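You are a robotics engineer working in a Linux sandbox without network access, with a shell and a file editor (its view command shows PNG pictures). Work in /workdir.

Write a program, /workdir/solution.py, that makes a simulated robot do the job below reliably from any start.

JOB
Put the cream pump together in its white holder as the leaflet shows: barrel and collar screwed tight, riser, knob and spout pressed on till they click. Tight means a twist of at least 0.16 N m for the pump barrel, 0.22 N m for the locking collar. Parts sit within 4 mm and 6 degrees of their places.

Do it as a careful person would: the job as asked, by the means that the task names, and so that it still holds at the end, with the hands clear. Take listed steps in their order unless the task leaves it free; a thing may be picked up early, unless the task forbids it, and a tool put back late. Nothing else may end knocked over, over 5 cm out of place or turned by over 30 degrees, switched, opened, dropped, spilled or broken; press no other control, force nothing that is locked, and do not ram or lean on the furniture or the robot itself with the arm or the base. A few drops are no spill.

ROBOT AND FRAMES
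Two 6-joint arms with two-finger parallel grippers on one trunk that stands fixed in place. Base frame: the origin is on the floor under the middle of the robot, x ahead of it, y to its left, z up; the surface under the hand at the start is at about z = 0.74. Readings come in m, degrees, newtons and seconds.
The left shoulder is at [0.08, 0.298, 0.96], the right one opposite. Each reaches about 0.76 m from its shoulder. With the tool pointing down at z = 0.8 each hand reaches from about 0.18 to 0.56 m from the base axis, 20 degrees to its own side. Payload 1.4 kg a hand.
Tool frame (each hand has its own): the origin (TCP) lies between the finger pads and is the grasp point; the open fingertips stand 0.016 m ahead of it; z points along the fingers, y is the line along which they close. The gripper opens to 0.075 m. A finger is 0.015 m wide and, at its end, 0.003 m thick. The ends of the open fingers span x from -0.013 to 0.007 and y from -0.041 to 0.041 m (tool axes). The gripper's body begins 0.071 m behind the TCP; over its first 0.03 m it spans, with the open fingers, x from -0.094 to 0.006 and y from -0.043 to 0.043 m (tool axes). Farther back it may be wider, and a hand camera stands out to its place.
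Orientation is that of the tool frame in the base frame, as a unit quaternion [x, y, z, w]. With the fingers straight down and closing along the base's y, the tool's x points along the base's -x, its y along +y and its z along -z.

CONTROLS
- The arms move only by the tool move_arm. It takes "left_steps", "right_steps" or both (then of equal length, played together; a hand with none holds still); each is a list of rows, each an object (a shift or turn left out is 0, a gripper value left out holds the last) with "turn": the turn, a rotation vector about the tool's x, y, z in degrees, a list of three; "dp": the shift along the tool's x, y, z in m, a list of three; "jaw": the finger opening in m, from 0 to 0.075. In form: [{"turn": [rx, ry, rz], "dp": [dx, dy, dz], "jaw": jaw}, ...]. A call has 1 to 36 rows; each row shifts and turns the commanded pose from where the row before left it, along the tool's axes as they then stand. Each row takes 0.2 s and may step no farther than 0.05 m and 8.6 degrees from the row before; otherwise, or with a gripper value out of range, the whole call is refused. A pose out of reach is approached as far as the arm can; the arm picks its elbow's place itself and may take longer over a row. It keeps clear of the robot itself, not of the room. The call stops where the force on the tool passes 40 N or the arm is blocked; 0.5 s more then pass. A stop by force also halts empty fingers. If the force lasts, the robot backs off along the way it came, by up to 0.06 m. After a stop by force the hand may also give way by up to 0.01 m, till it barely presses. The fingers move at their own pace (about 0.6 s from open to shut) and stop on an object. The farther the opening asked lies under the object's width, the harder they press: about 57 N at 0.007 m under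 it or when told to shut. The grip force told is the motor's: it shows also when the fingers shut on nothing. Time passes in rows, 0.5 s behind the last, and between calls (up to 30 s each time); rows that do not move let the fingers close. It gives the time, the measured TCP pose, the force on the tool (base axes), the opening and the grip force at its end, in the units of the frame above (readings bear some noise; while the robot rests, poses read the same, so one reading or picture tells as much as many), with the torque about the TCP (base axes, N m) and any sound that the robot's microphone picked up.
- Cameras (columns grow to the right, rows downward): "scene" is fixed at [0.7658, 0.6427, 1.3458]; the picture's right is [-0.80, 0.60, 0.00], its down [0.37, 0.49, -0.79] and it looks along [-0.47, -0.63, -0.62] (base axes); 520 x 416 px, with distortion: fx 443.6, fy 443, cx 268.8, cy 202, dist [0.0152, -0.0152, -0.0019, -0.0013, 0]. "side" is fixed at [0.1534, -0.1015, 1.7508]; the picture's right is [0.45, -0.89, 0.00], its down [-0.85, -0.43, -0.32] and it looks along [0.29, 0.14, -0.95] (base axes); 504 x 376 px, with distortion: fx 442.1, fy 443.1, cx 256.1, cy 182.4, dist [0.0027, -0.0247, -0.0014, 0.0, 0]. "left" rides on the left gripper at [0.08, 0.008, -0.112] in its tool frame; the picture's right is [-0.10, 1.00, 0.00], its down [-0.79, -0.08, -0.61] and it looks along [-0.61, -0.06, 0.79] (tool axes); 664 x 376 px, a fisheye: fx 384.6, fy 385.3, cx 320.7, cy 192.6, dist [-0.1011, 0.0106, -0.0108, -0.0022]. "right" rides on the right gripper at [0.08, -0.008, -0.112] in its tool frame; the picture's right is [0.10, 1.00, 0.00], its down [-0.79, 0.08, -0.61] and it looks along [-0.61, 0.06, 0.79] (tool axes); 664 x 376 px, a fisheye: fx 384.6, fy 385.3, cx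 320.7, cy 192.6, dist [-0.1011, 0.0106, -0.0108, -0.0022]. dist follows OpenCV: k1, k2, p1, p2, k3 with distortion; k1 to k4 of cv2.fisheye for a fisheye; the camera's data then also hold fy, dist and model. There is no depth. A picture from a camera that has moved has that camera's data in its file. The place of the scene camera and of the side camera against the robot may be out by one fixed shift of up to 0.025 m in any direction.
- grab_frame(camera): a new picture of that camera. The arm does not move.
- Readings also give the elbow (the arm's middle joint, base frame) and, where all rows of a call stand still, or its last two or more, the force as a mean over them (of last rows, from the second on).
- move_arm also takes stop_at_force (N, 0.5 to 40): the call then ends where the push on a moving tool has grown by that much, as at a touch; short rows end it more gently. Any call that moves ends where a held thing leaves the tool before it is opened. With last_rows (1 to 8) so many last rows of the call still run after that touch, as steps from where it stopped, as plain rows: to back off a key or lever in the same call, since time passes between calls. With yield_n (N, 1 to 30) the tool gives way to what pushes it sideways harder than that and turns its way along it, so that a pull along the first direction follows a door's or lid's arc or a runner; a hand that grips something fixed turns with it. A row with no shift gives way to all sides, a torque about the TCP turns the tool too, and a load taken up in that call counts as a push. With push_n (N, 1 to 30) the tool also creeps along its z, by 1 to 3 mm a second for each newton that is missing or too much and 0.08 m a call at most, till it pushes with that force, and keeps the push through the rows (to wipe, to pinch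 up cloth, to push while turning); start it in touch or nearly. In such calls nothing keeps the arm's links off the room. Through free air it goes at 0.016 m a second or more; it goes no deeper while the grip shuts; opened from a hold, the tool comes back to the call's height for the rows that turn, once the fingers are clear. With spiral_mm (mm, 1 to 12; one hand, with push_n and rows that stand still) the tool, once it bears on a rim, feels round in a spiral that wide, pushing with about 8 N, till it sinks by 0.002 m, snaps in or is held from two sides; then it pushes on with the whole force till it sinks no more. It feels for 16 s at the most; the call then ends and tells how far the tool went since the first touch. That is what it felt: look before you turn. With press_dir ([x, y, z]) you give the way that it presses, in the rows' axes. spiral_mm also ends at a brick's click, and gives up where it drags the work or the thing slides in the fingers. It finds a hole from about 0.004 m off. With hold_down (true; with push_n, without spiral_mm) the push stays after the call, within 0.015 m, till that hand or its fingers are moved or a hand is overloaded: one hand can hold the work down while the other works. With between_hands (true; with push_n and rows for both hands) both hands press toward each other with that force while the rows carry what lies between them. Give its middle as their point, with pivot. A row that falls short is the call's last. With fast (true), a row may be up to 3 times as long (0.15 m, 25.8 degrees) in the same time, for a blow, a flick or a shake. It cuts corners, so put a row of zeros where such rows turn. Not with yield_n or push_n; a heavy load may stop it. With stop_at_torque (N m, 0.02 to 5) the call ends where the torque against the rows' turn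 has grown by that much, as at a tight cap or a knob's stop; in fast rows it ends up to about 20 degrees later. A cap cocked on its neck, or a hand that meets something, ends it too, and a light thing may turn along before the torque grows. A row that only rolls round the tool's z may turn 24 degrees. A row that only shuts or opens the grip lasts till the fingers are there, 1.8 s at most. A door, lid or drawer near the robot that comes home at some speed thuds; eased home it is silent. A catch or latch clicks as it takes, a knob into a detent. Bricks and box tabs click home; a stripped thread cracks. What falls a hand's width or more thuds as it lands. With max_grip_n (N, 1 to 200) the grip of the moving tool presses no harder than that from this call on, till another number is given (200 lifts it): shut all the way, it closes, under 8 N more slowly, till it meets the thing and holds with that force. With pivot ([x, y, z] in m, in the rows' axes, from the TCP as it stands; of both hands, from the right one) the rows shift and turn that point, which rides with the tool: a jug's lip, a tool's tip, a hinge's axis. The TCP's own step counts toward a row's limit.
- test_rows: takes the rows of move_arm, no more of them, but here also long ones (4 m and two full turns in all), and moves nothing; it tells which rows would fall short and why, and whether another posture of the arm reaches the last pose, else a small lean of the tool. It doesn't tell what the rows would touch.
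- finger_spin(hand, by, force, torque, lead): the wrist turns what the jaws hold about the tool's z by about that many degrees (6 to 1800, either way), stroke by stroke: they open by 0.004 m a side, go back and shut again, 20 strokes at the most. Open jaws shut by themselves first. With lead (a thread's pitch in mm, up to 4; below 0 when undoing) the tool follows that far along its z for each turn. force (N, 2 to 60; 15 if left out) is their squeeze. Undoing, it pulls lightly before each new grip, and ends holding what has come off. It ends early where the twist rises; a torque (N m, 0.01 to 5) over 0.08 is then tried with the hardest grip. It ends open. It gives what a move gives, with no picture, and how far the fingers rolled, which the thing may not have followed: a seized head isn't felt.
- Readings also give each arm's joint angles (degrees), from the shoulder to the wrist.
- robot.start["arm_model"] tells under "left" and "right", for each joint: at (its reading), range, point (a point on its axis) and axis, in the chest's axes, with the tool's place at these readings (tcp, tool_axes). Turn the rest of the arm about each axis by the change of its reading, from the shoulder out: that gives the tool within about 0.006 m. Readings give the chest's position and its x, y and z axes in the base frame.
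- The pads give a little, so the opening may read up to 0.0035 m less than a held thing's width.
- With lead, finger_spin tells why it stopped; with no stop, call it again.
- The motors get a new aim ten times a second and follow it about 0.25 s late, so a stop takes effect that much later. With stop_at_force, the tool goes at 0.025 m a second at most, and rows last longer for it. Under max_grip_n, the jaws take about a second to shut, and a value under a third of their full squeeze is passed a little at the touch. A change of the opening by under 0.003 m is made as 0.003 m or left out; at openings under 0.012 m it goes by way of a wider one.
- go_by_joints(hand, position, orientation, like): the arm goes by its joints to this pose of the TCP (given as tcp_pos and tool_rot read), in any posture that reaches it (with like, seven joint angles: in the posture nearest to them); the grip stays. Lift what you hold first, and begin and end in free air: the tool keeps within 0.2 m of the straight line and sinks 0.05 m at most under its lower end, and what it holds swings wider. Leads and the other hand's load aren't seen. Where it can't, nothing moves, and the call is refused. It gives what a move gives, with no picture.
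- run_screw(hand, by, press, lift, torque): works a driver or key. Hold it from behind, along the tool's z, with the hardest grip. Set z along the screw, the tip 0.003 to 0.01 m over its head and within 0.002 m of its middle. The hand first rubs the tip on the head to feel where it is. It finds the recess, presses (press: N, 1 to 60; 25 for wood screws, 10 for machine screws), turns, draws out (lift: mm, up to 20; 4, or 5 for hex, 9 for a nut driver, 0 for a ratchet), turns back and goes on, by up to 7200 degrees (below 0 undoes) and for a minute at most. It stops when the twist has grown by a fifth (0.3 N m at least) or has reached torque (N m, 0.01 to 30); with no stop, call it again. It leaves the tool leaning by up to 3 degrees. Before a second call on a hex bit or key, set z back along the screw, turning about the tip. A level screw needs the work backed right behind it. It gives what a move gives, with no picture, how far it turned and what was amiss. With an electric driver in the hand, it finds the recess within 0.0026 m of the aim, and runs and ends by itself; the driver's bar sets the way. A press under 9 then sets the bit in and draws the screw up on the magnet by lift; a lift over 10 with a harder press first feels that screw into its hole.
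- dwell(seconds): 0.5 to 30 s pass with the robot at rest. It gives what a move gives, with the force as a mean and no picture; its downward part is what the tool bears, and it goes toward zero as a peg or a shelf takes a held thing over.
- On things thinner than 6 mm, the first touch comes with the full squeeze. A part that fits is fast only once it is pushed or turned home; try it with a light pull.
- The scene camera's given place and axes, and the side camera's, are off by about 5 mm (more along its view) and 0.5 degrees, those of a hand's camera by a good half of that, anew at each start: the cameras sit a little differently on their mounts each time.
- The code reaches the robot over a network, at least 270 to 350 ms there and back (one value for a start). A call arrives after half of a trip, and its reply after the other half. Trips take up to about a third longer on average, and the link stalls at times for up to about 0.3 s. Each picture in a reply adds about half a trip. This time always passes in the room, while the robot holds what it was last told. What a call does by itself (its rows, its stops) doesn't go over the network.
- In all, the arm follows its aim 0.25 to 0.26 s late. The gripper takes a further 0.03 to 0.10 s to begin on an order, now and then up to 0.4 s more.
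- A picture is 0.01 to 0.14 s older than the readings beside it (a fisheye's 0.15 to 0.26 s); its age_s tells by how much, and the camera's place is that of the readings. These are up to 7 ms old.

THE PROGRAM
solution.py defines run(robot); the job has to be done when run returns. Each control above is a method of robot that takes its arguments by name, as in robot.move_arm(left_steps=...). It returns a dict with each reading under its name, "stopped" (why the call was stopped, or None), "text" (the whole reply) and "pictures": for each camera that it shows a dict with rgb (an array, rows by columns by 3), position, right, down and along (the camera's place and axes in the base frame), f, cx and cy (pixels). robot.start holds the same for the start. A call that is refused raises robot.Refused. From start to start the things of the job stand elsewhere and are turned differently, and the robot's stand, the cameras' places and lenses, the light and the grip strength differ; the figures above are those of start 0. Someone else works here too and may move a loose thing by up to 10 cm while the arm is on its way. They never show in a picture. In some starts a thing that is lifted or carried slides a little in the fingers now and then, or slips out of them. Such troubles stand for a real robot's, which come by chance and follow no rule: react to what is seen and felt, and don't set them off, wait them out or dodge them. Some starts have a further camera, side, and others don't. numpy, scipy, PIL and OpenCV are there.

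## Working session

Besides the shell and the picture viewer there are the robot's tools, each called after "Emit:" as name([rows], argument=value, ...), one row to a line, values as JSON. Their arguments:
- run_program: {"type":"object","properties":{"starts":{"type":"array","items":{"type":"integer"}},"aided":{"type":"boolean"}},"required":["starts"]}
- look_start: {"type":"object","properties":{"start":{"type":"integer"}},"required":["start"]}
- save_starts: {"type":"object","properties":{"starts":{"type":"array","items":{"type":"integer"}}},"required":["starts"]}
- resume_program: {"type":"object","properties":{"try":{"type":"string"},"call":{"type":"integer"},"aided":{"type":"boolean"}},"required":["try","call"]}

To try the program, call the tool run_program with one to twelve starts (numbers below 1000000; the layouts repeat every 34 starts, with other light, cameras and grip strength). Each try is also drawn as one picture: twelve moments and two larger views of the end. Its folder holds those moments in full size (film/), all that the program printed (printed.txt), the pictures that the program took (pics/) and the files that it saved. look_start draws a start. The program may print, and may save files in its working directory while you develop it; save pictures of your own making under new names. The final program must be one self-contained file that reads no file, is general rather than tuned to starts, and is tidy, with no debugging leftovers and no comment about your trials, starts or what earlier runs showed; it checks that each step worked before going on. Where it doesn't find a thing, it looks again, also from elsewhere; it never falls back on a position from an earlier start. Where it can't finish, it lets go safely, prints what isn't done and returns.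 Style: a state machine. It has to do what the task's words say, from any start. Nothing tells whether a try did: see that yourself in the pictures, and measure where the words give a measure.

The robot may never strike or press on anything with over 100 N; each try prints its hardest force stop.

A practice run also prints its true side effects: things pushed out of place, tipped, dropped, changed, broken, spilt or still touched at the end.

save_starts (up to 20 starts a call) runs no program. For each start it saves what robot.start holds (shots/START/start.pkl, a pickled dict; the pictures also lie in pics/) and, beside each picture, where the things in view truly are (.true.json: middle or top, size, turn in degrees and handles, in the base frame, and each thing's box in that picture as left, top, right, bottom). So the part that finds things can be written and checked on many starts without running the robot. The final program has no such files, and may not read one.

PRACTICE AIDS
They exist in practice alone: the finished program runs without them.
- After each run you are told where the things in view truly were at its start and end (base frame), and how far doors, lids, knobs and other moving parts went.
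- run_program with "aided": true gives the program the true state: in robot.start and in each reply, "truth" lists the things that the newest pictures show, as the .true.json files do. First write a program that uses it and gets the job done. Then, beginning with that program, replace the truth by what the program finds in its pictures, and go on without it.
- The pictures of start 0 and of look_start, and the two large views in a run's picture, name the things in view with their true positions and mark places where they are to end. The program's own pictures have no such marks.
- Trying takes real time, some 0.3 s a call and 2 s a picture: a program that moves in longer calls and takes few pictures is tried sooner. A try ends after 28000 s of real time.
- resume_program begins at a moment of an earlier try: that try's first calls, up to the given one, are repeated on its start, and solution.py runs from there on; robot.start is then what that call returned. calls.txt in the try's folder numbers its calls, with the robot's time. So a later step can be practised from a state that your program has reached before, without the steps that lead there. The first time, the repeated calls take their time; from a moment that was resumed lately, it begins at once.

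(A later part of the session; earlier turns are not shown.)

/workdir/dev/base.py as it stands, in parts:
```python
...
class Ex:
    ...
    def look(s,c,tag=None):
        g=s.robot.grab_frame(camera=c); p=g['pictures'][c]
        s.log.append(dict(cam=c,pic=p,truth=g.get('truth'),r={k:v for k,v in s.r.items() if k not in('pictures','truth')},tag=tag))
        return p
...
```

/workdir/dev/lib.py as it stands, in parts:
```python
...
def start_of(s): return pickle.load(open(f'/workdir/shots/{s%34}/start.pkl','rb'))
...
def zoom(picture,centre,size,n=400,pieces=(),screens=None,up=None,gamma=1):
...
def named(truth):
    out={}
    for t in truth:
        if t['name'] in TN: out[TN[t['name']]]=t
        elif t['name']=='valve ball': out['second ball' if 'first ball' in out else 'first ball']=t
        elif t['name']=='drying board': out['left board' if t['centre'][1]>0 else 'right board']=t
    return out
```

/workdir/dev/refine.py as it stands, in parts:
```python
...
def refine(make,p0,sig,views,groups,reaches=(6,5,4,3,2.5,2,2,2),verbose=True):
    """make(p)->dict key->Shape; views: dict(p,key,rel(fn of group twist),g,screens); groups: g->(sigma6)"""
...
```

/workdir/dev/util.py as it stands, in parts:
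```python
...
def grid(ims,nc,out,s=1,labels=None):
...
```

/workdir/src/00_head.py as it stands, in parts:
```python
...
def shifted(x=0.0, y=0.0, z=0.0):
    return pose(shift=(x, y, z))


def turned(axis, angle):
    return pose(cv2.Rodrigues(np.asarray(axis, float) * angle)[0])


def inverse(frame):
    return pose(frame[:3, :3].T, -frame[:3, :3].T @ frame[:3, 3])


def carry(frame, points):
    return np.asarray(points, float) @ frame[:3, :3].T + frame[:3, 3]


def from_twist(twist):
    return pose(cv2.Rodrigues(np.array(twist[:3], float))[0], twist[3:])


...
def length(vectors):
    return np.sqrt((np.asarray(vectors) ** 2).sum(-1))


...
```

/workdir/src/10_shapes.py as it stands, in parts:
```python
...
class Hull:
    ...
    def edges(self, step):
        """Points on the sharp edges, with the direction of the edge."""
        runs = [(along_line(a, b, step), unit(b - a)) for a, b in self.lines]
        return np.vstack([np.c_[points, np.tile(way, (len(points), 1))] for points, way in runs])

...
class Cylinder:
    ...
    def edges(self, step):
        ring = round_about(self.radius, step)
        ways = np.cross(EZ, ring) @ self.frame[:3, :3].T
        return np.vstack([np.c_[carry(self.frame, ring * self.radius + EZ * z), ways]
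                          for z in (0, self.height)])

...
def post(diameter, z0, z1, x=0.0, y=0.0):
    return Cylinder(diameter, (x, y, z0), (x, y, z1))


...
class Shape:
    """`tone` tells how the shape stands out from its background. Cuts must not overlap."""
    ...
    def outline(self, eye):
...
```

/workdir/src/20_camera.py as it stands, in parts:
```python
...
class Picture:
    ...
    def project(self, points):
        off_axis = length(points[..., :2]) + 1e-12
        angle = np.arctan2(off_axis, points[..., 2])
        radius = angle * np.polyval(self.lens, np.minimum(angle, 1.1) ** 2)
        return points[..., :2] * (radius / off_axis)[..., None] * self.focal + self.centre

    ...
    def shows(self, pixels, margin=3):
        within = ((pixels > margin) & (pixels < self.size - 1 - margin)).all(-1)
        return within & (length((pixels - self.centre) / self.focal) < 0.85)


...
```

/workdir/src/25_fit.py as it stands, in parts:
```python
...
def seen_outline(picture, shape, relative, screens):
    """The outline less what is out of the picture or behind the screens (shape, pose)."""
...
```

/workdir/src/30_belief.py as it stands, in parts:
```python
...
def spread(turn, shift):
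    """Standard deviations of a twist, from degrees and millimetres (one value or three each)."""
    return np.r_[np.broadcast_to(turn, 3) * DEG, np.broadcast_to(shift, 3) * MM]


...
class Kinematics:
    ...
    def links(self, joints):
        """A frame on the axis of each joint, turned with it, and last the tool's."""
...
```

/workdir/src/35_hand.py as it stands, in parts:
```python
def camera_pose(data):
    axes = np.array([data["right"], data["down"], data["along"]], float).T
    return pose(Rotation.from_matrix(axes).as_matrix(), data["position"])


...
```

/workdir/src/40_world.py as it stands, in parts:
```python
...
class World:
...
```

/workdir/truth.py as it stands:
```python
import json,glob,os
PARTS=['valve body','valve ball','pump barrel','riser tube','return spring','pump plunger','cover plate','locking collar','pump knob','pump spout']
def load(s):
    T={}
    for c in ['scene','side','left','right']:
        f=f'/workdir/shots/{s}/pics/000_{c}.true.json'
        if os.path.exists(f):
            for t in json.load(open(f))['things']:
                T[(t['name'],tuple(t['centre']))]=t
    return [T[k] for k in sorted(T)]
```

```bash
cd /workdir && cat > dev/t9.py <<'EOF'
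from refine import *
V,P=pickle.load(open('tmp/views0.pkl','rb')); T=named(load(0))
def S(*a,**k): return {0:Shape(*a,**k)}
M={
'body':(lambda p:S('dark',[box(-55,p[0],-p[1],p[1],0,p[3]),box(p[0],55,-p[2],p[2],0,p[3]),post(p[4],p[3],p[5],p[10]),post(p[7],p[3],p[8],p[11])],[post(p[6],15,p[5],p[10]),post(p[9],22,p[8],p[11])]),[-3,26,18,20,32,30,16,33,40,23,-29,37],1.5),
'barrel':(lambda p:S('plain',[post(p[0],0,p[1]),post(p[2],p[1],p[3])],[post(34,0,10),post(p[4],12,p[3])]),[40.5,86,34,101,28],[.4,2,1,.4,1]),
'riser':(lambda p:S('plain',[post(p[0],0,p[1]),post(p[2],p[1],p[3])],[post(p[4],0,p[3])]),[22,108,16,121,10],[.3,2,1,.3,1]),
'cover':(lambda p:S('plain',[box(-60,60,-p[0],p[0],p[1],p[2]),box(-60,60,-p[0],3-p[0],0,p[1]),box(-60,60,p[0]-3,p[0],0,p[1])],[post(p[3],p[1],p[2],p[5]),post(p[4],p[1],p[2],p[6])]),[28,10,13,36,24,-29,37],[.3,1,.3,1,1,2,2]),
'collar':(lambda p:S('dark',[post(p[0],0,p[1])],[post(35,0,p[3]),post(p[2],p[3],p[1])]),[48.5,20,16,15],[.5,.3,1,2]),
'knob':(lambda p:S('red',[post(p[0],0,p[1]),post(p[2],p[1],p[3])]),[28,15,36,24],[2,2,.3,.3]),
'plunger':(lambda p:S('plain',[post(p[0],0,p[1]),post(p[2],p[1],p[3]),post(p[4],p[3],75)],marks=[post(p[0],p[5],p[6])]),[26,12,14,66,9,4,8],[.3,2,1,2,1,2,2]),
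'spout':(lambda p:S('dark',[post(p[0],0,p[1]),Cylinder(p[2],(0,0,p[3]),(0,-p[4],p[3])),post(p[2],p[5],p[3],0,-p[4])]),[24,28,10,20,56,6],[.5,.5,2,2,2,3]),
'holder':(lambda p:S('plain',[box(-p[0],p[1],-p[2],p[2],-8,0),box(-p[3],p[4],-p[5],p[5],0,p[12]),box(p[4],p[6],-p[7],p[7],0,p[12])],[box(-p[8],p[9],-p[10],p[10],0,p[12]),box(p[9],p[8],-p[11],p[11],0,p[12])],step=3),[71,71,42,66,8,37,66,29,56,-2,27,19,9],2),
}
for name in sys.argv[1].split(','):
    make,p0,sig=M[name]; sh=make(np.array(p0,float))[0]; views=[];groups={}
    pose0=P[name]
    if name=='holder': pose0=shifted(*eval(sys.argv[2]),0.748)@turned(EZ,-90*DEG)
    for v in V:
        rel=inverse(v['C'])@pose0; c=carry(rel,sh.centre)
        if c[2]>0 and length(c)<(0.22 if v['id'][0]=='004' else 0.26) and v['p'].shows(v['p'].project(c),30):
            if len(seen_outline(v['p'],sh,rel,v['screens'][name]))<0.5*len(sh.outline(inverse(rel)[:3,3])): continue
            views.append(dict(p=v['p'],key=0,g=v['id'],rel=lambda x,rel=rel:rel@from_twist(x),screens=v['screens'][name],up=v['C'][2,:3])); groups[v['id']]=spread(0.5 if name!='body' else 5,1.0)
    print(name,len(views))
    p,X=refine(make,np.array(p0,float),sig,views,groups,(12,10,8,6,5,4,3,2.5,2,2))
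    print(' mean pose delta',np.median([x/spread(1,1) for x in X.values()],0))
    sh=make(p)[0]; views.sort(key=lambda v:length(v['rel'](np.zeros(6))[:3,3])); ims=[]
    for v in views[:8]:
        rel=v['rel'](X[v['g']]); ims.append(zoom(v['p'],carry(rel,sh.centre),sh.radius*2.1,400,[(sh,rel)],v['screens'],v['up'],0.6 if sh.tone=='dark' else 1))
    pickle.dump(ims,open(f'tmp/ims_{name}.pkl','wb'))
EOF
cat > dev/show.py <<'EOF'
from lib import *
n=int(sys.argv[2]); ims=[]
for name in sys.argv[1].split(','): ims+=pickle.load(open(f'tmp/ims_{name}.pkl','rb'))[:n]
grid(ims,4,'tmp/a.png')
EOF
python dev/t9.py body,barrel,riser,cover,collar,knob,plunger,spout,holder 0.470,0.012; python dev/show.py body,barrel,holder,plunger,knob,spout 4
```

```text
body 7
share 0.564 
 p  [ -3.3   25.7   18.01  20.25  32.71  30.48  16.39  31.72  41.68  22.65 -29.3   34.95] 
 sd [0.18 0.1  0.1  0.15 0.22 0.18 0.31 0.15 0.18 0.27 0.16 0.14]
 mean pose delta [ 0.431 -5.655 -0.394 -0.981  1.329 -0.135]
barrel 7
share 0.478 
 p  [ 41.3   85.43  34.14 101.07  30.17] 
 sd [0.12 0.22 0.15 0.21 0.19]
 mean pose delta [-0.148 -0.149  0.    -2.35  -0.918  1.6  ]
riser 8
share 0.624 
 p  [ 22.06 108.76  15.91 121.43   9.32] 
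 sd [0.08 0.28 0.12 0.24 0.15]
 mean pose delta [ 0.598  0.047  0.     0.383 -0.912  0.231]
cover 6
share 0.738 
 p  [ 28.09  11.17  12.84  34.88  23.91 -29.95  34.02] 
 sd [0.05 0.82 0.06 0.08 0.09 0.08 0.09]
 mean pose delta [-0.054  0.08   0.267 -1.258  3.842  2.003]
collar 5
share 0.743 
 p  [49.59 20.59 15.38 16.86] 
 sd [0.15 0.11 0.3  0.35]
 mean pose delta [0.18  0.428 0.    0.573 0.531 0.297]
knob 4
share 0.652 
 p  [28.56 14.58 35.42 22.45] 
 sd [0.25 0.24 0.15 0.17]
 mean pose delta [-0.003 -0.021  0.    -1.988  1.202 -0.705]
plunger 6
share 0.543 
 p  [25.64  8.38 13.83 65.21  8.01  4.56  6.78] 
 sd [0.17 0.18 0.11 0.16 0.21 0.19 0.28]
 mean pose delta [-0.031  0.123  0.     2.443  2.958  0.985]
spout 6
share 0.602 
 p  [24.43 27.05 10.35 22.41 55.85  7.53] 
 sd [0.12 0.2  0.09 0.22 0.21 0.35]
 mean pose delta [-0.181  0.154  0.149  3.126 -1.771 -0.823]
holder 10
share 0.307 
 p  [67.33 69.24 38.77 62.78  8.65 38.61 66.41 31.24 55.44 -1.58 26.24 18.01 10.58] 
 sd [0.26 0.2  0.1  0.2  0.27 0.11 0.18 0.09 0.16 0.46 0.1  0.09 0.08]
 mean pose delta [-0.246 -0.007  0.075  0.014 -0.18  -1.158]
```

View /workdir/tmp/a.png

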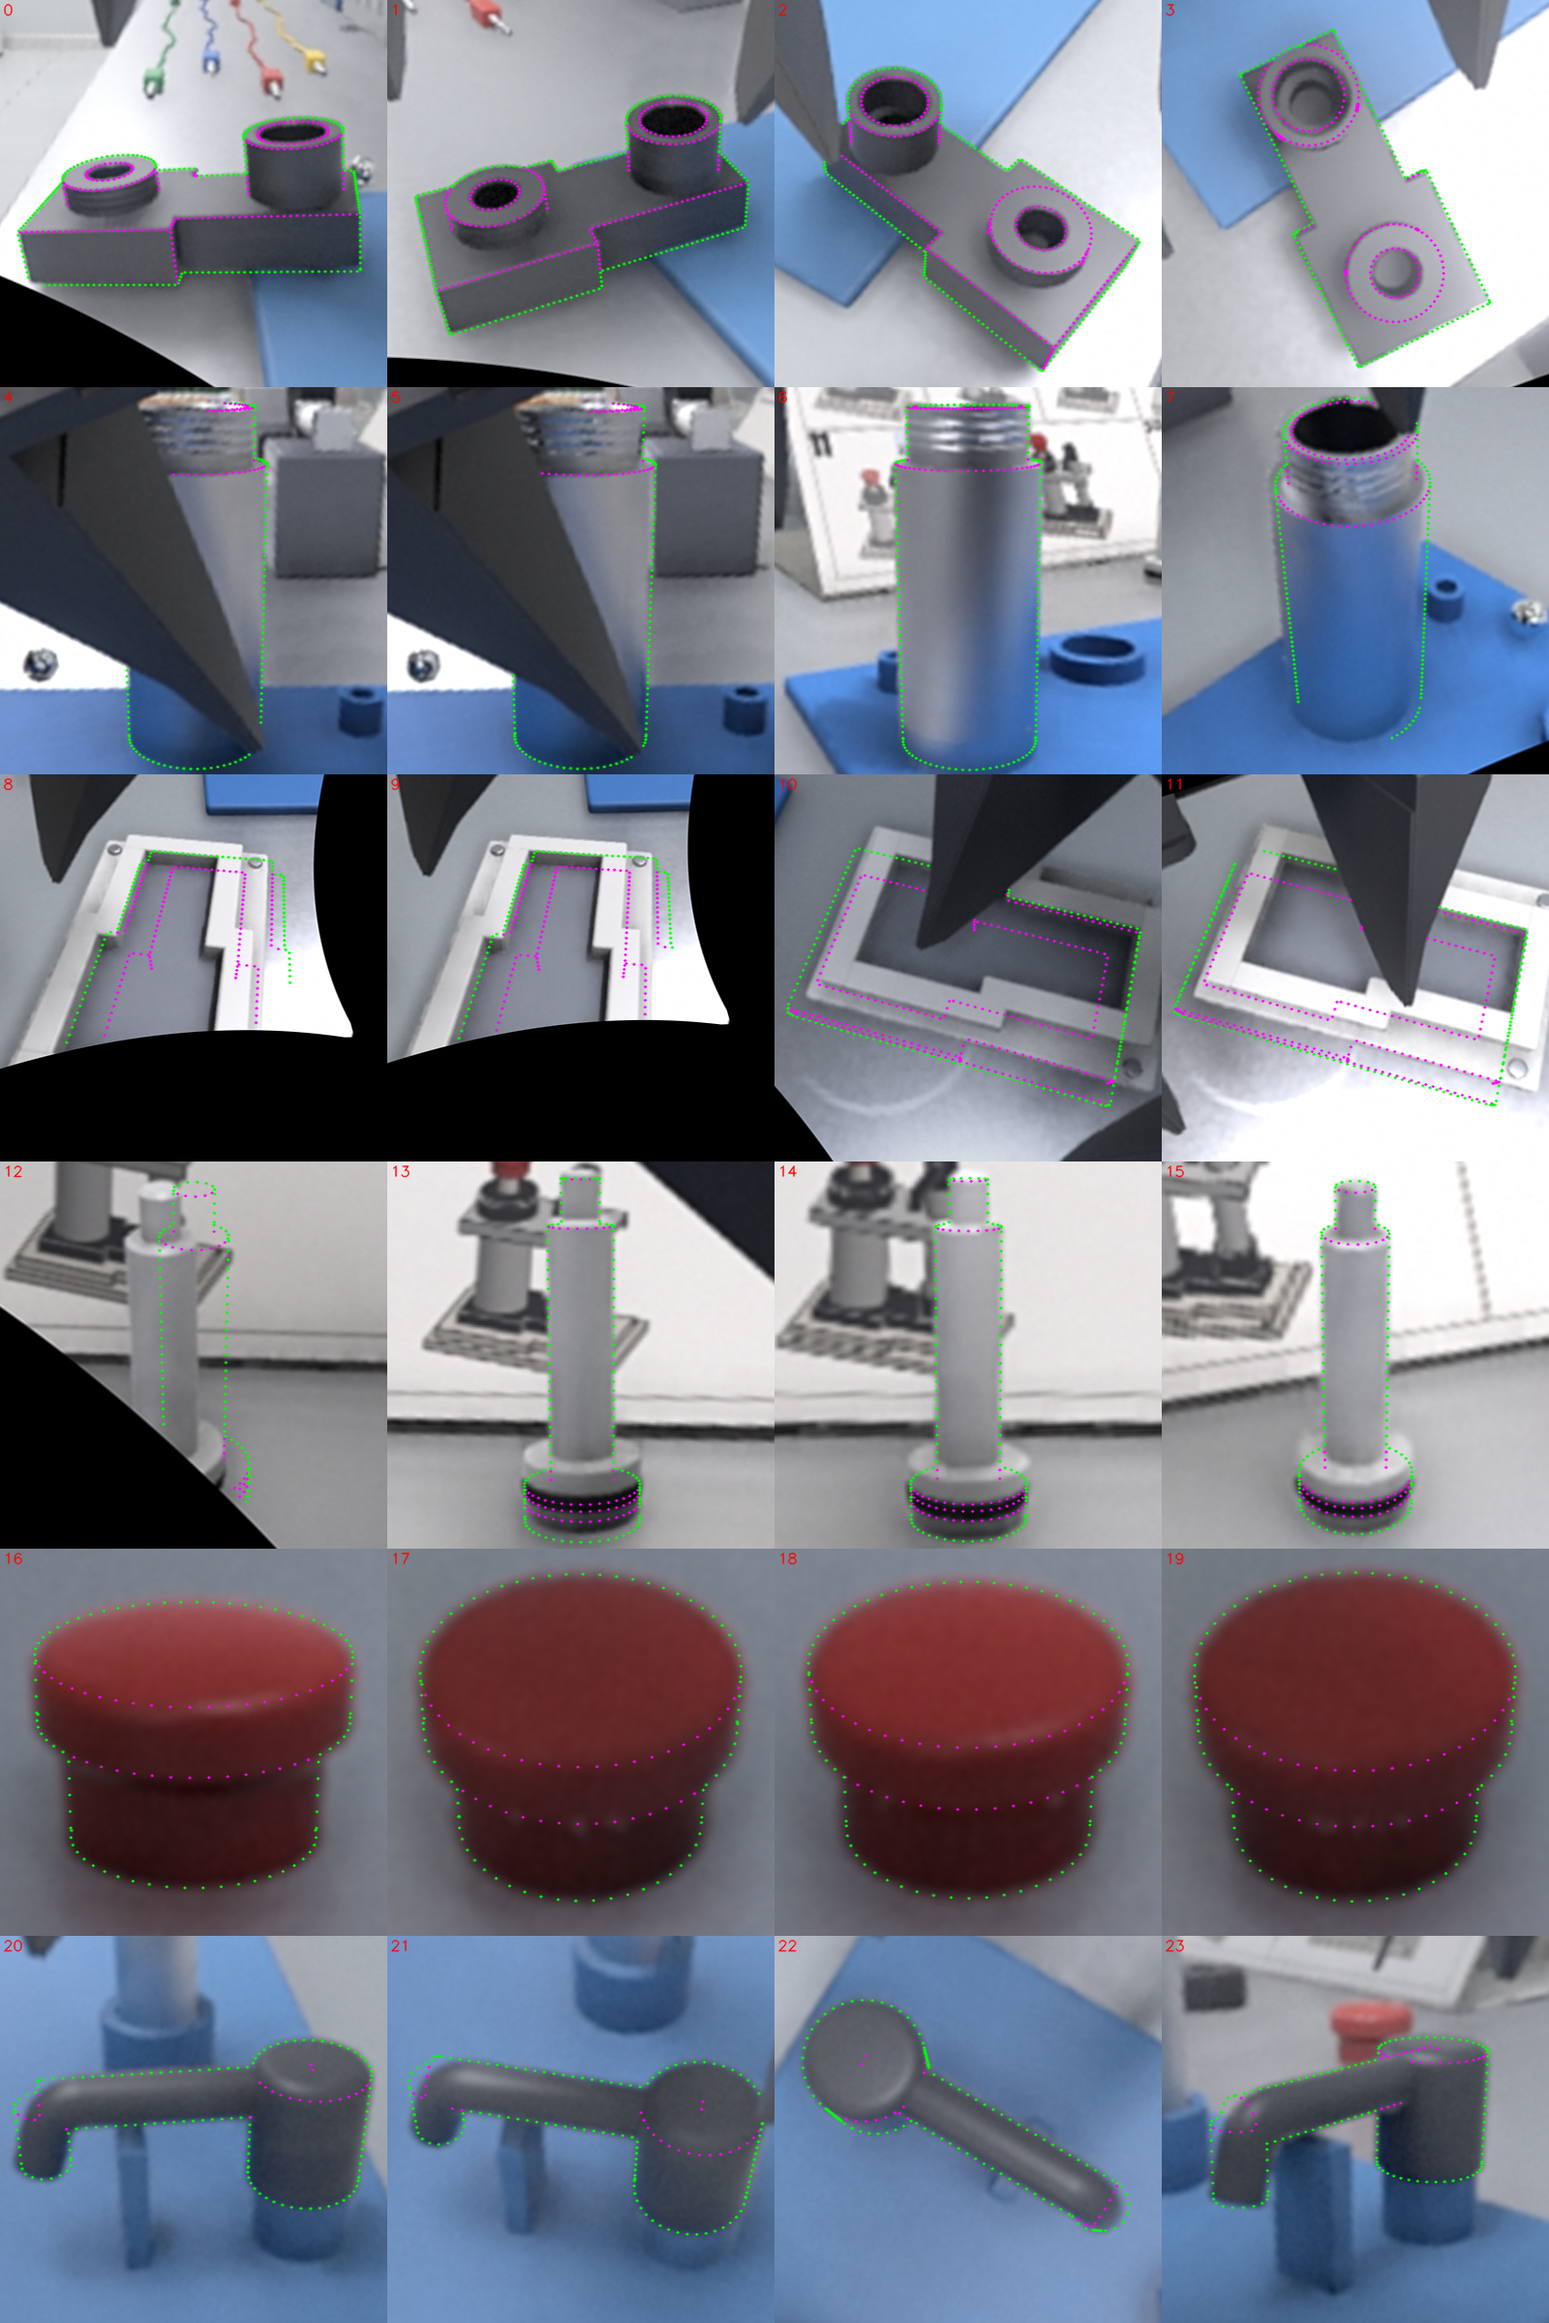

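```bash
cd /workdir && python - <<'EOF'
p='dev/t9.py'; s=open(p).read()
s=s.replace("post(p[4],p[3],75)],marks=[post(p[0],p[5],p[6])]),[26,12,14,66,9,4,8],[.3,2,1,2,1,2,2])","post(p[4],p[3],p[7])],marks=[post(p[0],p[5],p[6])]),[25.6,12,13.8,65,8,3.5,8,75],[.3,1,1,2,1,1,1,.4])")
s=s.replace("Cylinder(p[2],(0,0,p[3]),(0,-p[4],p[3])),post(p[2],p[5],p[3],0,-p[4])]),[24,28,10,20,56,6],[.5,.5,2,2,2,3])","Cylinder(p[2],(0,0,p[3]),(0,-p[6],p[3])),Cylinder(p[2],(0,2-p[6],p[3]),(0,-p[4],p[7]-2)),post(p[2],p[5],p[7],0,-p[4])]),[24.4,28,10.3,22.4,56,7,50,17],[.5,.5,2,2,2,3,2,2])")
s=s.replace("[71,71,42,66,8,37,66,29,56,-2,27,19,9],2)","[69,69,40,66,8,37,66,29,56,-2,27,19,10],2)")
s=s.replace("    print(name,len(views))","    views=[v for v in views if v['g'][0]=='005' or name!='plunger']\n    print(name,len(views))")
open(p,'w').write(s)
EOF
python dev/t9.py plunger,spout,holder 0.457,0.002; python dev/show.py holder,plunger 6
```

```text
plunger 6
share 0.580 
 p  [25.49 12.46 13.85 66.6   7.88  4.02  8.21 75.62] 
 sd [0.16 0.17 0.11 0.22 0.21 0.18 0.18 0.23]
 mean pose delta [-0.075 -0.118  0.     1.454  3.063  0.118]
spout 6
share 0.623 
 p  [24.45 27.03 10.35 22.45 56.03  7.62 52.58 17.44] 
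 sd [0.12 0.2  0.09 0.21 0.2  0.34 0.31 0.48]
 mean pose delta [-0.17   0.146  0.166  3.13  -1.749 -0.881]
holder 9
share 0.225 
 p  [69.71 72.7  40.15 67.86  7.35 36.4  67.14 29.62 55.79 -1.56 28.38 20.93  8.03] 
 sd [0.29 0.2  0.12 0.2  0.46 0.13 0.2  0.14 0.15 0.3  0.13 0.1  0.11]
 mean pose delta [-0.269 -0.001 -0.049  0.178  1.319  0.992]
```

View /workdir/tmp/a.png

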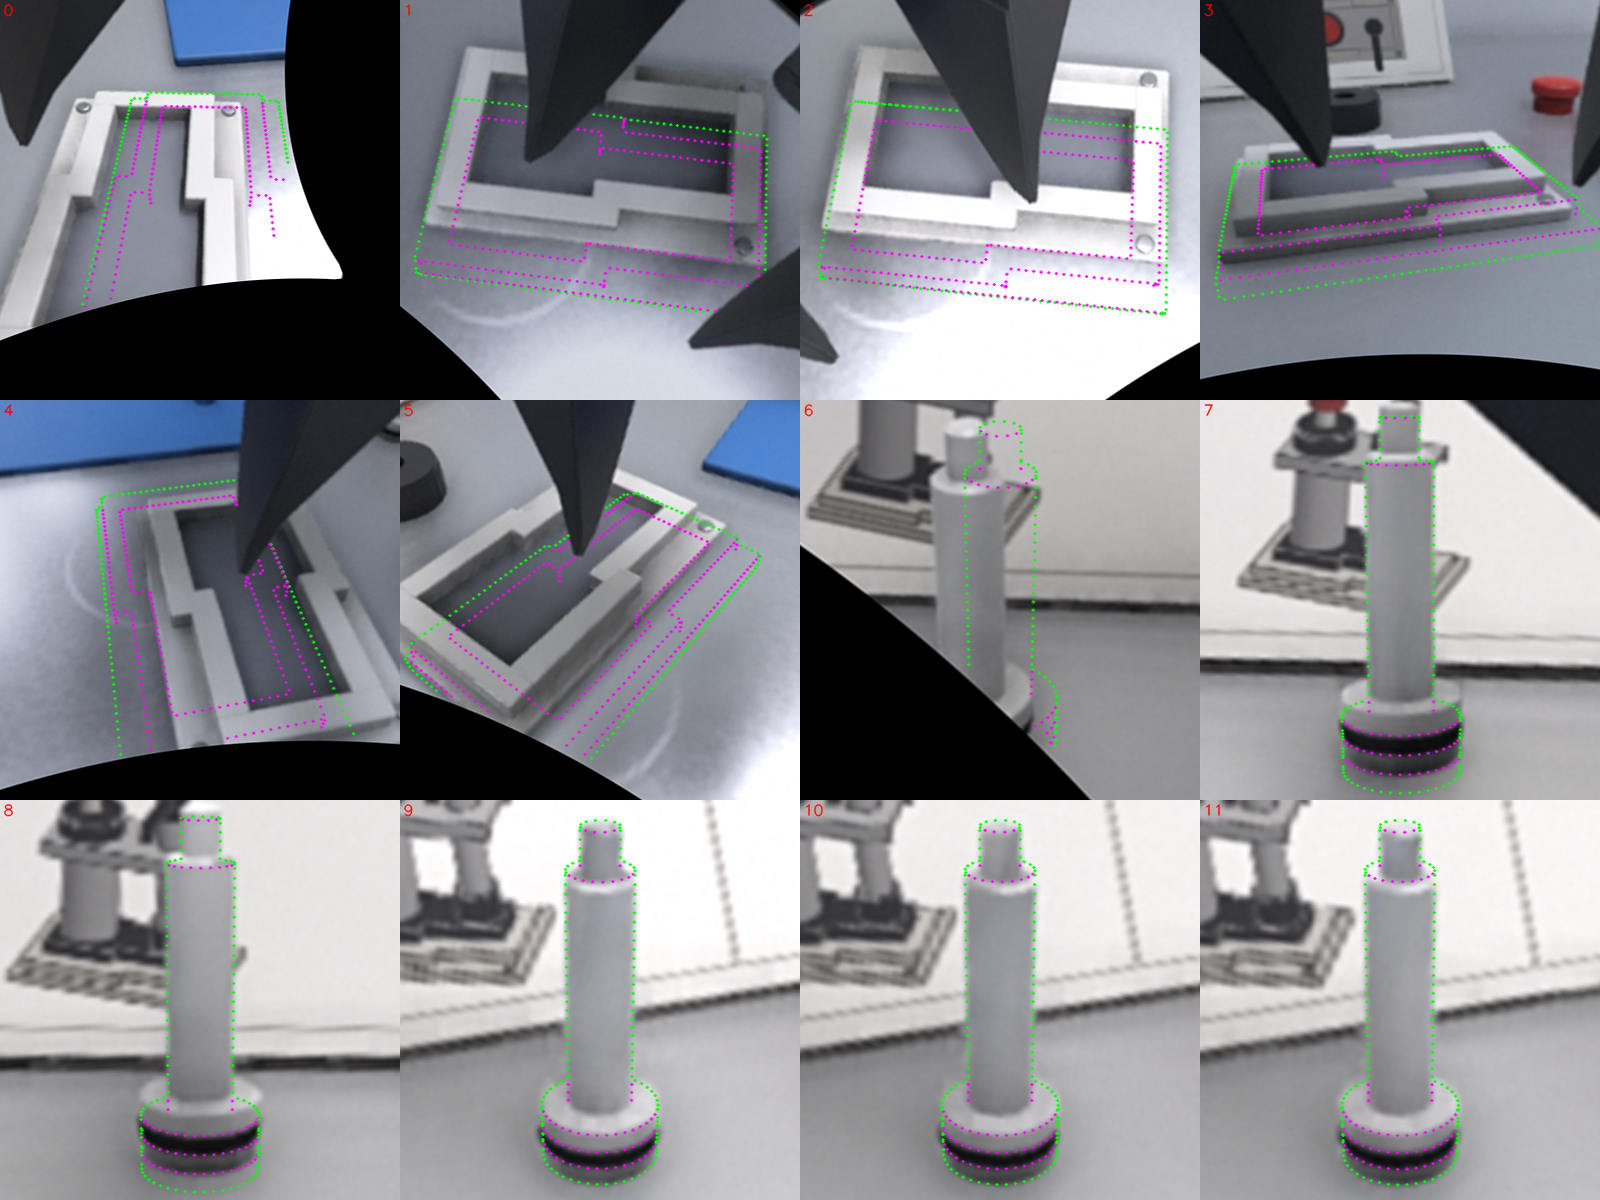

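```bash
cd /workdir && sed -i 's/\[25.6,12,13.8,65,8,3.5,8,75\],\[.3,1,1,2,1,1,1,.4\]/[25.6,14,13.8,65,8,4.5,9.5,75],[.3,.5,1,2,1,.5,.5,.3]/' dev/t9.py && python dev/t9.py plunger,holder 0.482,0.002; python dev/show.py holder,plunger 4
```

```text
plunger 6
share 0.626 
 p  [25.65 13.45 13.94 64.56  8.05  4.75  8.58 74.71] 
 sd [0.15 0.15 0.11 0.19 0.21 0.16 0.16 0.18]
 mean pose delta [-0.096 -0.088 -0.     2.207  3.084  1.035]
holder 10
share 0.605 
 p  [72.87 69.62 42.39 66.39  8.81 38.29 66.48 30.18 55.05 -2.63 26.72 18.67 10.04] 
 sd [0.16 0.19 0.09 0.15 0.13 0.09 0.16 0.07 0.11 0.14 0.07 0.05 0.07]
 mean pose delta [ 0.241 -0.388 -0.088  1.039  1.525  0.234]
```

View /workdir/tmp/a.png

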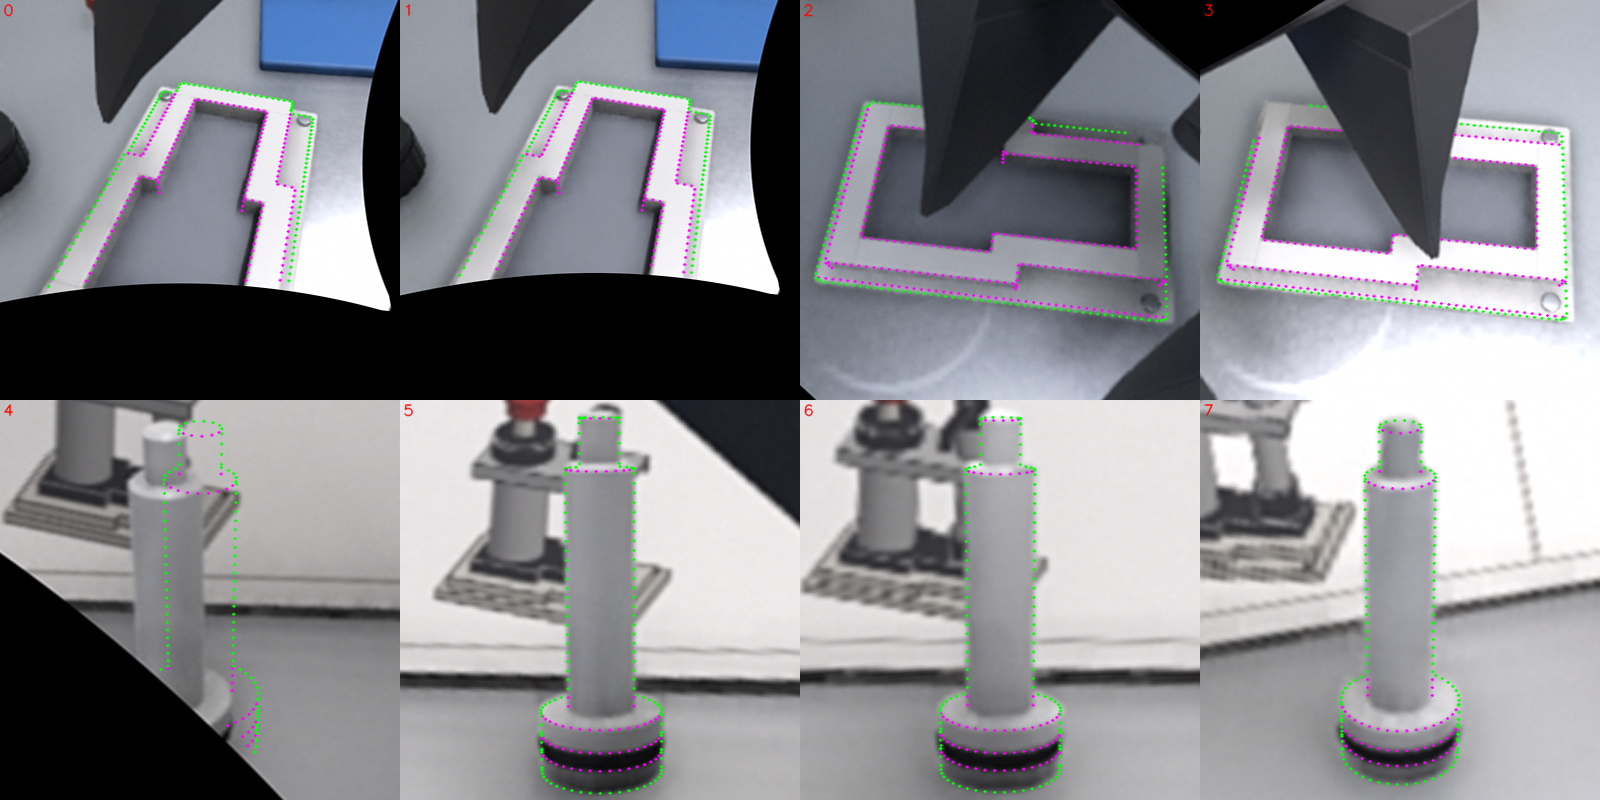

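```bash
cd /workdir && python - <<'EOF'
import sys; sys.path.insert(0,'dev')
from lib import *
for run in ('004','005'):
  L=pickle.load(open(f'runs/{run}_start0/log.pkl','rb')); last={}
  for i,e in enumerate(L):
    for n,t in named(e['truth'] or []).items():
        if 'ball' in n: continue
        if n not in last or length(np.subtract(t['centre'],last[n]))>0.0005: print(run,i,n,t['centre'],end='; ') if n in last else None
        last[n]=t['centre']
  print(last)
V,P=pickle.load(open('tmp/views0.pkl','rb'))
for v in V:
    c=carry(inverse(v['C'])@P['plunger'],PLUNGER.centre)
    if length(c)<0.26 and c[2]>0: print(v['id'],length(c).round(3),v['p'].project(c))
EOF
```

```text
{'body': [0.329, 0.316, 0.767], 'spring': [0.296, 0.065, 0.767], 'plunger': [0.62, 0.127, 0.777], 'cover': [0.347, -0.291, 0.754], 'barrel': [0.465, 0.327, 0.798], 'riser': [0.452, -0.24, 0.808], 'collar': [0.6, 0.008, 0.75], 'knob': [0.596, -0.149, 0.752], 'spout': [0.465, -0.313, 0.779], 'left board': [0.448, 0.245, 0.752], 'right board': [0.403, -0.248, 0.76]}
{'body': [0.329, 0.316, 0.767], 'spring': [0.296, 0.065, 0.767], 'plunger': [0.62, 0.127, 0.777], 'cover': [0.347, -0.291, 0.754], 'barrel': [0.465, 0.327, 0.798], 'riser': [0.452, -0.24, 0.808], 'collar': [0.6, 0.008, 0.75], 'knob': [0.596, -0.149, 0.752], 'spout': [0.465, -0.313, 0.779], 'left board': [0.448, 0.245, 0.752], 'right board': [0.403, -0.248, 0.76]}
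('005', 4) 0.181 [ 59.474 -55.253]
('005', 5) 0.187 [ 59.427 -53.537]
('005', 6) 0.184 [ 59.712 -55.97 ]
('005', 7) 0.186 [ 61.557 -51.615]
('005', 16) 0.233 [295.093 113.229]
('005', 17) 0.236 [298.443 111.964]
('005', 18) 0.232 [324.825 114.68 ]
('005', 19) 0.242 [296.534 120.327]
('005', 24) 0.193 [532.18   32.375]
('005', 25) 0.191 [525.835  23.046]
('005', 26) 0.21 [540.711 163.759]
('005', 42) 0.252 [804.933 137.707]
('005', 43) 0.255 [722.357 -22.931]
```

```bash
cd /workdir && cat > dev/t10.py <<'EOF'
from lib import *
V,P=pickle.load(open('tmp/views0.pkl','rb')); ims=[]
def rect(v,M,z,res=0.0004,w=0.26,h=0.22):
    X,Y=np.meshgrid((np.arange(int(w/res))+.5)*res-w/2,h/2-(np.arange(int(h/res))+.5)*res)
    u=v['p'].project(carry(inverse(v['C'])@M,np.stack([X,Y,X*0+z],-1))).astype(np.float32)
    im=cv2.remap(v['p'].rgb,u[...,0],u[...,1],cv2.INTER_CUBIC); 
    for x in range(-12,13):
        for y in range(-10,11): cv2.circle(im,(int((x/100+w/2)/res),int((h/2-y/100)/res)),2 if x%5==0 and y%5==0 else 1,(255,0,0) if x%5==0 and y%5==0 else (255,255,0),-1)
    return im
for n,zs in (('left board',(0,0.008,0.016)),('right board',(0,0.016,0.031))):
    B=P[n]; good=[v for v in V if v['id'][0]=='004' and v['p'].shows(v['p'].project(carry(inverse(v['C'])@B,[0,0,0])),60) and v['p'].project(carry(inverse(v['C'])@B,[0,0,0]))[1]<170]
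    good.sort(key=lambda v:length(v['C'][:2,3]-B[:2,3])+0.5*v['C'][2,3])
    for z in zs: ims.append(rect(good[0],B,z)); 
    print(n,(inverse(B)@good[0]['C'])[:3,3])
grid(ims,3,'tmp/a.png')
for s in range(0,34,3):
    T=named(load(s)); b=T['right board']; B=inverse(shifted(*b['centre'][:2],.748)@turned(EZ,b['yaw']*DEG))
    print(s,carry(B,T['riser']['centre'])*1e3,carry(B,T['spout']['centre'])*1e3,T['spout']['yaw']-b['yaw'],T['riser']['tilt'])
EOF
python dev/t10.py
```

```text
left board [ 0.087 -0.017  0.298]
right board [ 0.021 -0.002  0.31 ]
0 [-0.236 49.648 60.   ] [73.899 51.068 31.   ] 0.0 0
3 [ 0.873 49.992 60.   ] [75.879 49.683 31.   ] 0.0 0
6 [-0.138 50.359 60.   ] [75.278 51.558 31.   ] 0.0 0
9 [ 0.355 49.818 60.   ] [75.314 50.851 31.   ] 0.0 0
12 [ 0.127 50.01  60.   ] [75.116 51.319 31.   ] 0.0 0
15 [ 0. 50. 60.] [75. 51. 31.] 0.0 0
18 [ 0. 50. 60.] [75. 51. 31.] 0.0 0
21 [ 0. 50. 60.] [75. 51. 31.] 0.0 0
24 [-0.62  50.036 60.   ] [74.487 49.967 31.   ] 0.0 0
27 [-0.127 50.01  60.   ] [74.896 50.701 31.   ] 0.0 0
30 [ 0.467 50.008 60.   ] [75.778 50.385 31.   ] 0.0 0
33 [ 0.873 49.992 60.   ] [75.896 50.683 31.   ] 0.0 0
```

View /workdir/tmp/a.png

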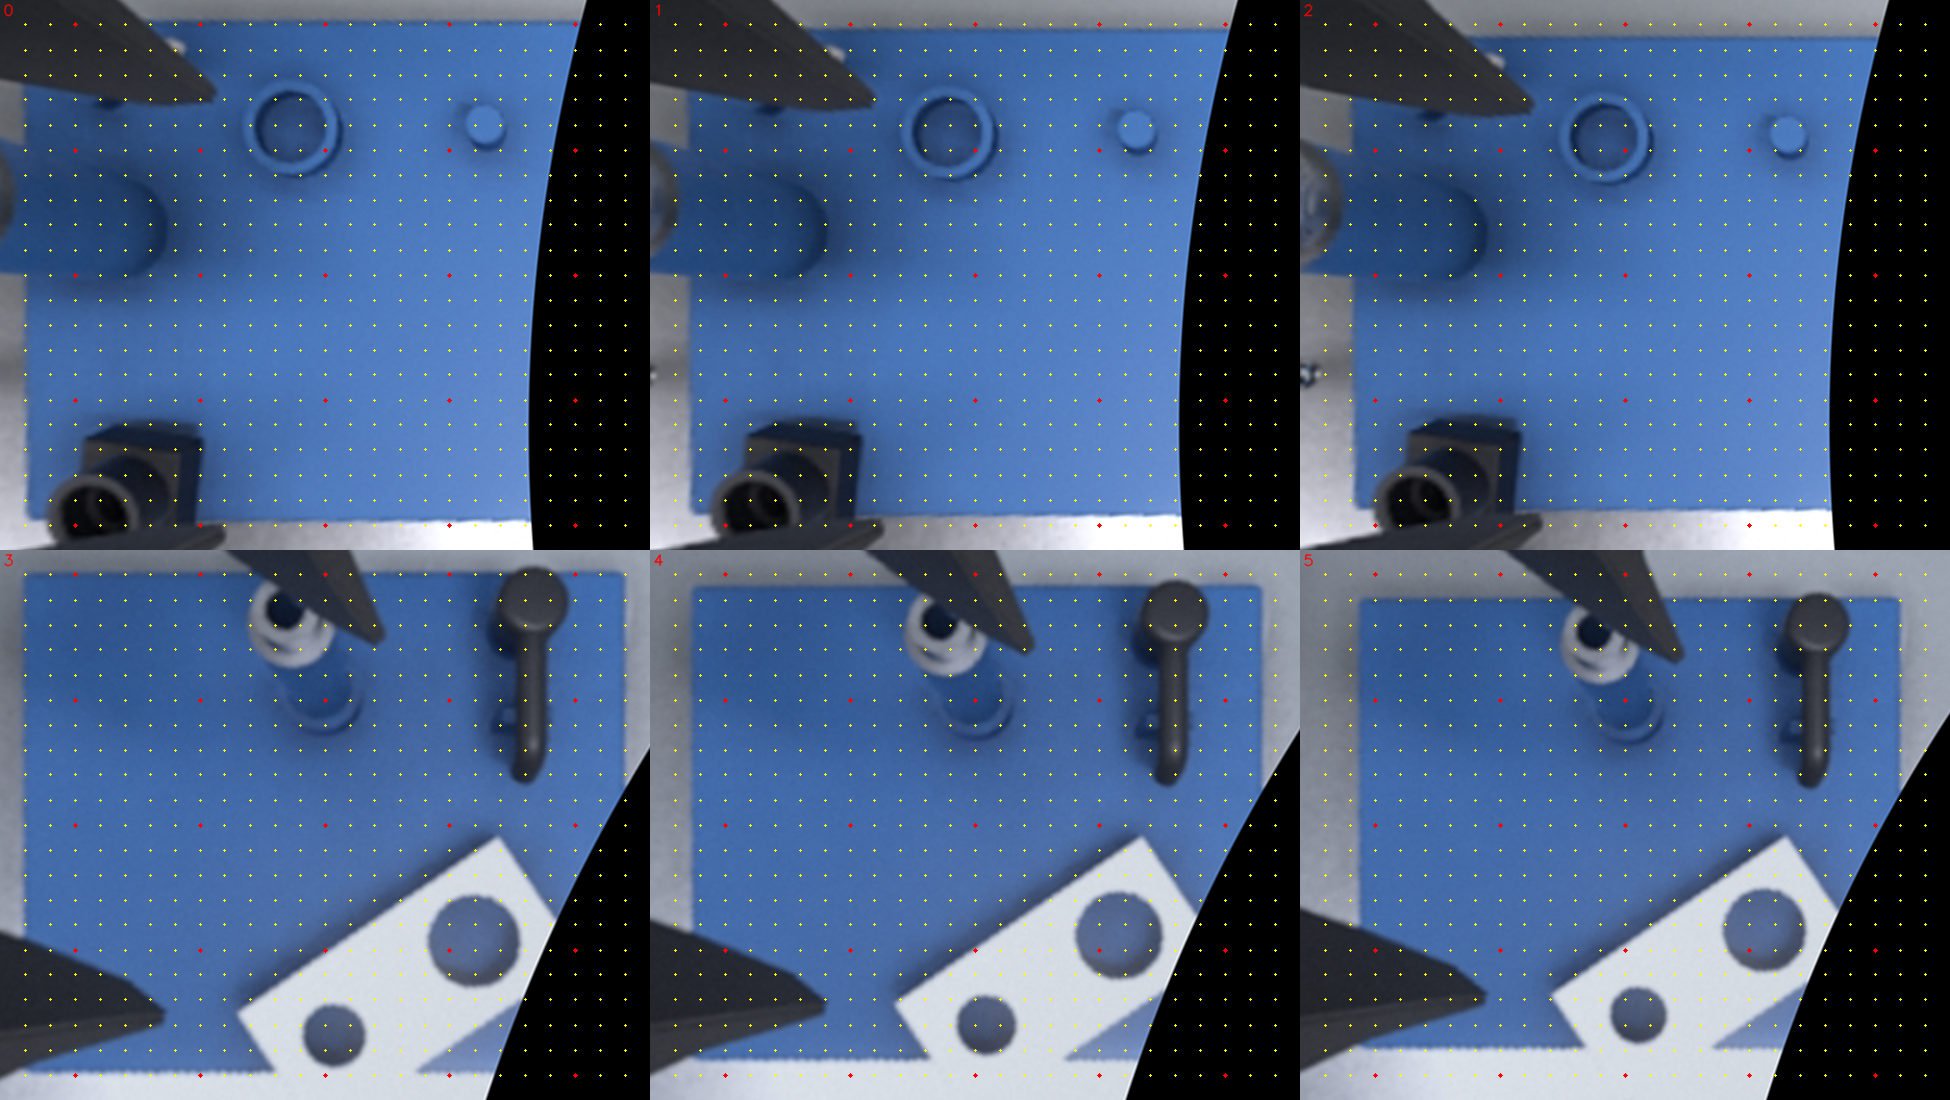

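```bash
cd /workdir
python - <<'EOF'
import sys; sys.path.insert(0,'dev')
from lib import *
print(sorted({t['name'] for t in load(0)}))
for s in range(34):
    tr=load(s); T=named(tr); lf=[t for t in tr if 'leaflet' in t['name'] or 'instr' in t['name']]
    if not lf: print(s,'none'); continue
    lf=lf[0]; Lf=inverse(shifted(*lf['centre'][:2],.74)@turned(EZ,lf['yaw']*DEG))
    a,b=T['left board'],T['right board']
    near=[(round((-carry(Lf,t['centre'])[1]-0.0965)*1e3),n) for n,t in T.items() if abs(carry(Lf,t['centre'])[0])<0.24 and 'board' not in n]
    print(s,'leaf',lf['centre'][:2],lf['yaw'],'L',a['centre'][:2],a['yaw'],'R',b['centre'][:2],b['yaw'],sorted(near,key=lambda x:abs(x[0]))[:2])
EOF
```

```text
['cover plate', 'drying board', 'green plug', 'locking collar', 'pump barrel', 'pump knob', 'pump plunger', 'pump spout', 'red plug', 'return spring', 'riser tube', 'valve ball', 'valve body', 'yellow price ticket']
0 none
1 none
2 leaf [0.633, -0.014] -80.0 L [0.367, 0.232] -100.0 R [0.292, -0.278] -100.0 [(109, 'plunger'), (237, 'riser')]
3 none
4 leaf [0.69, -0.083] -79.0 L [0.334, 0.188] -84.0 R [0.348, -0.3] -90.0 [(48, 'second ball'), (74, 'barrel')]
5 leaf [0.687, -0.165] -93.0 L [0.348, 0.145] -90.0 R [0.321, -0.384] -87.0 [(80, 'cover'), (113, 'second ball')]
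6 none
7 none
8 leaf [0.674, -0.025] -87.0 L [0.372, 0.182] -95.0 R [0.393, -0.324] -84.0 [(70, 'barrel'), (105, 'collar')]
9 none
10 leaf [0.697, -0.02] -84.0 L [0.307, 0.277] -87.0 R [0.336, -0.24] -86.0 [(86, 'barrel'), (235, 'riser')]
11 leaf [0.673, -0.1] -89.0 L [0.419, 0.164] -76.0 R [0.343, -0.356] -91.0 [(56, 'collar'), (181, 'first ball')]
12 none
13 none
14 leaf [0.749, -0.117] -86.0 L [0.382, 0.158] -94.0 R [0.383, -0.371] -95.0 [(95, 'cover'), (103, 'spring')]
15 leaf [0.729, 0.038] -98.0 L [0.398, 0.195] -90.0 R [0.398, -0.3] -90.0 [(105, 'plunger'), (112, 'barrel')]
16 leaf [0.683, -0.108] -90.0 L [0.334, 0.135] -87.0 R [0.424, -0.369] -102.0 [(133, 'collar'), (177, 'cover')]
17 none
18 leaf [0.735, 0.026] -91.0 L [0.398, 0.245] -90.0 R [0.398, -0.25] -90.0 [(79, 'barrel'), (164, 'second ball')]
19 none
20 none
21 none
22 none
23 none
24 leaf [0.642, 0.131] -96.0 L [0.378, 0.251] -92.0 R [0.288, -0.214] -93.0 [(122, 'barrel'), (131, 'plunger')]
25 none
26 none
27 leaf [0.679, -0.094] -84.0 L [0.348, 0.195] -90.0 R [0.39, -0.307] -89.0 [(50, 'second ball'), (72, 'barrel')]
28 none
29 none
30 leaf [0.706, -0.145] -89.0 L [0.362, 0.142] -97.0 R [0.407, -0.326] -101.0 [(109, 'second ball'), (129, 'barrel')]
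31 none
32 none
33 leaf [0.728, -0.019] -85.0 L [0.439, 0.231] -94.0 R [0.371, -0.323] -89.0 [(62, 'plunger'), (78, 'second ball')]
```

```bash
cd /workdir && cat > dev/t11.py <<'EOF'
from lib import *
import base
ims=[]
for s,c in ((0,'scene'),(0,'side'),(3,'scene'),(6,'scene'),(9,'scene'),(12,'scene')):
    st=start_of(s)
    if c not in st['pictures']: continue
    p=st['pictures'][c]; im=cv2.resize((255*(p['rgb']/255.)**0.6).astype(np.uint8),None,fx=1.25,fy=1.25,interpolation=cv2.INTER_CUBIC); Ci=inverse(camera_pose(p))
    for b,col in ((box(0,175,-200,200,850,890),(255,0,0)),(box(-100,100,-100,100,740,1100),(0,255,0))):
        for u in base.project(p,carry(Ci,b.edges(0.008)[:,:3]))*1.25: cv2.circle(im,tuple(u.astype(int)),1,col,-1)
    for n in ('left','right'):
        h=World(st).hands[n]
        for f in h.kinematics.links(h.joints): cv2.circle(im,tuple((base.project(p,carry(Ci,f[:3,3]))[0]*1.25).astype(int)),3,(255,255,0),-1)
    ims.append(im)
grid(ims,3,'tmp/a.png')
EOF
python dev/t11.py
```

```text
(no output)
```

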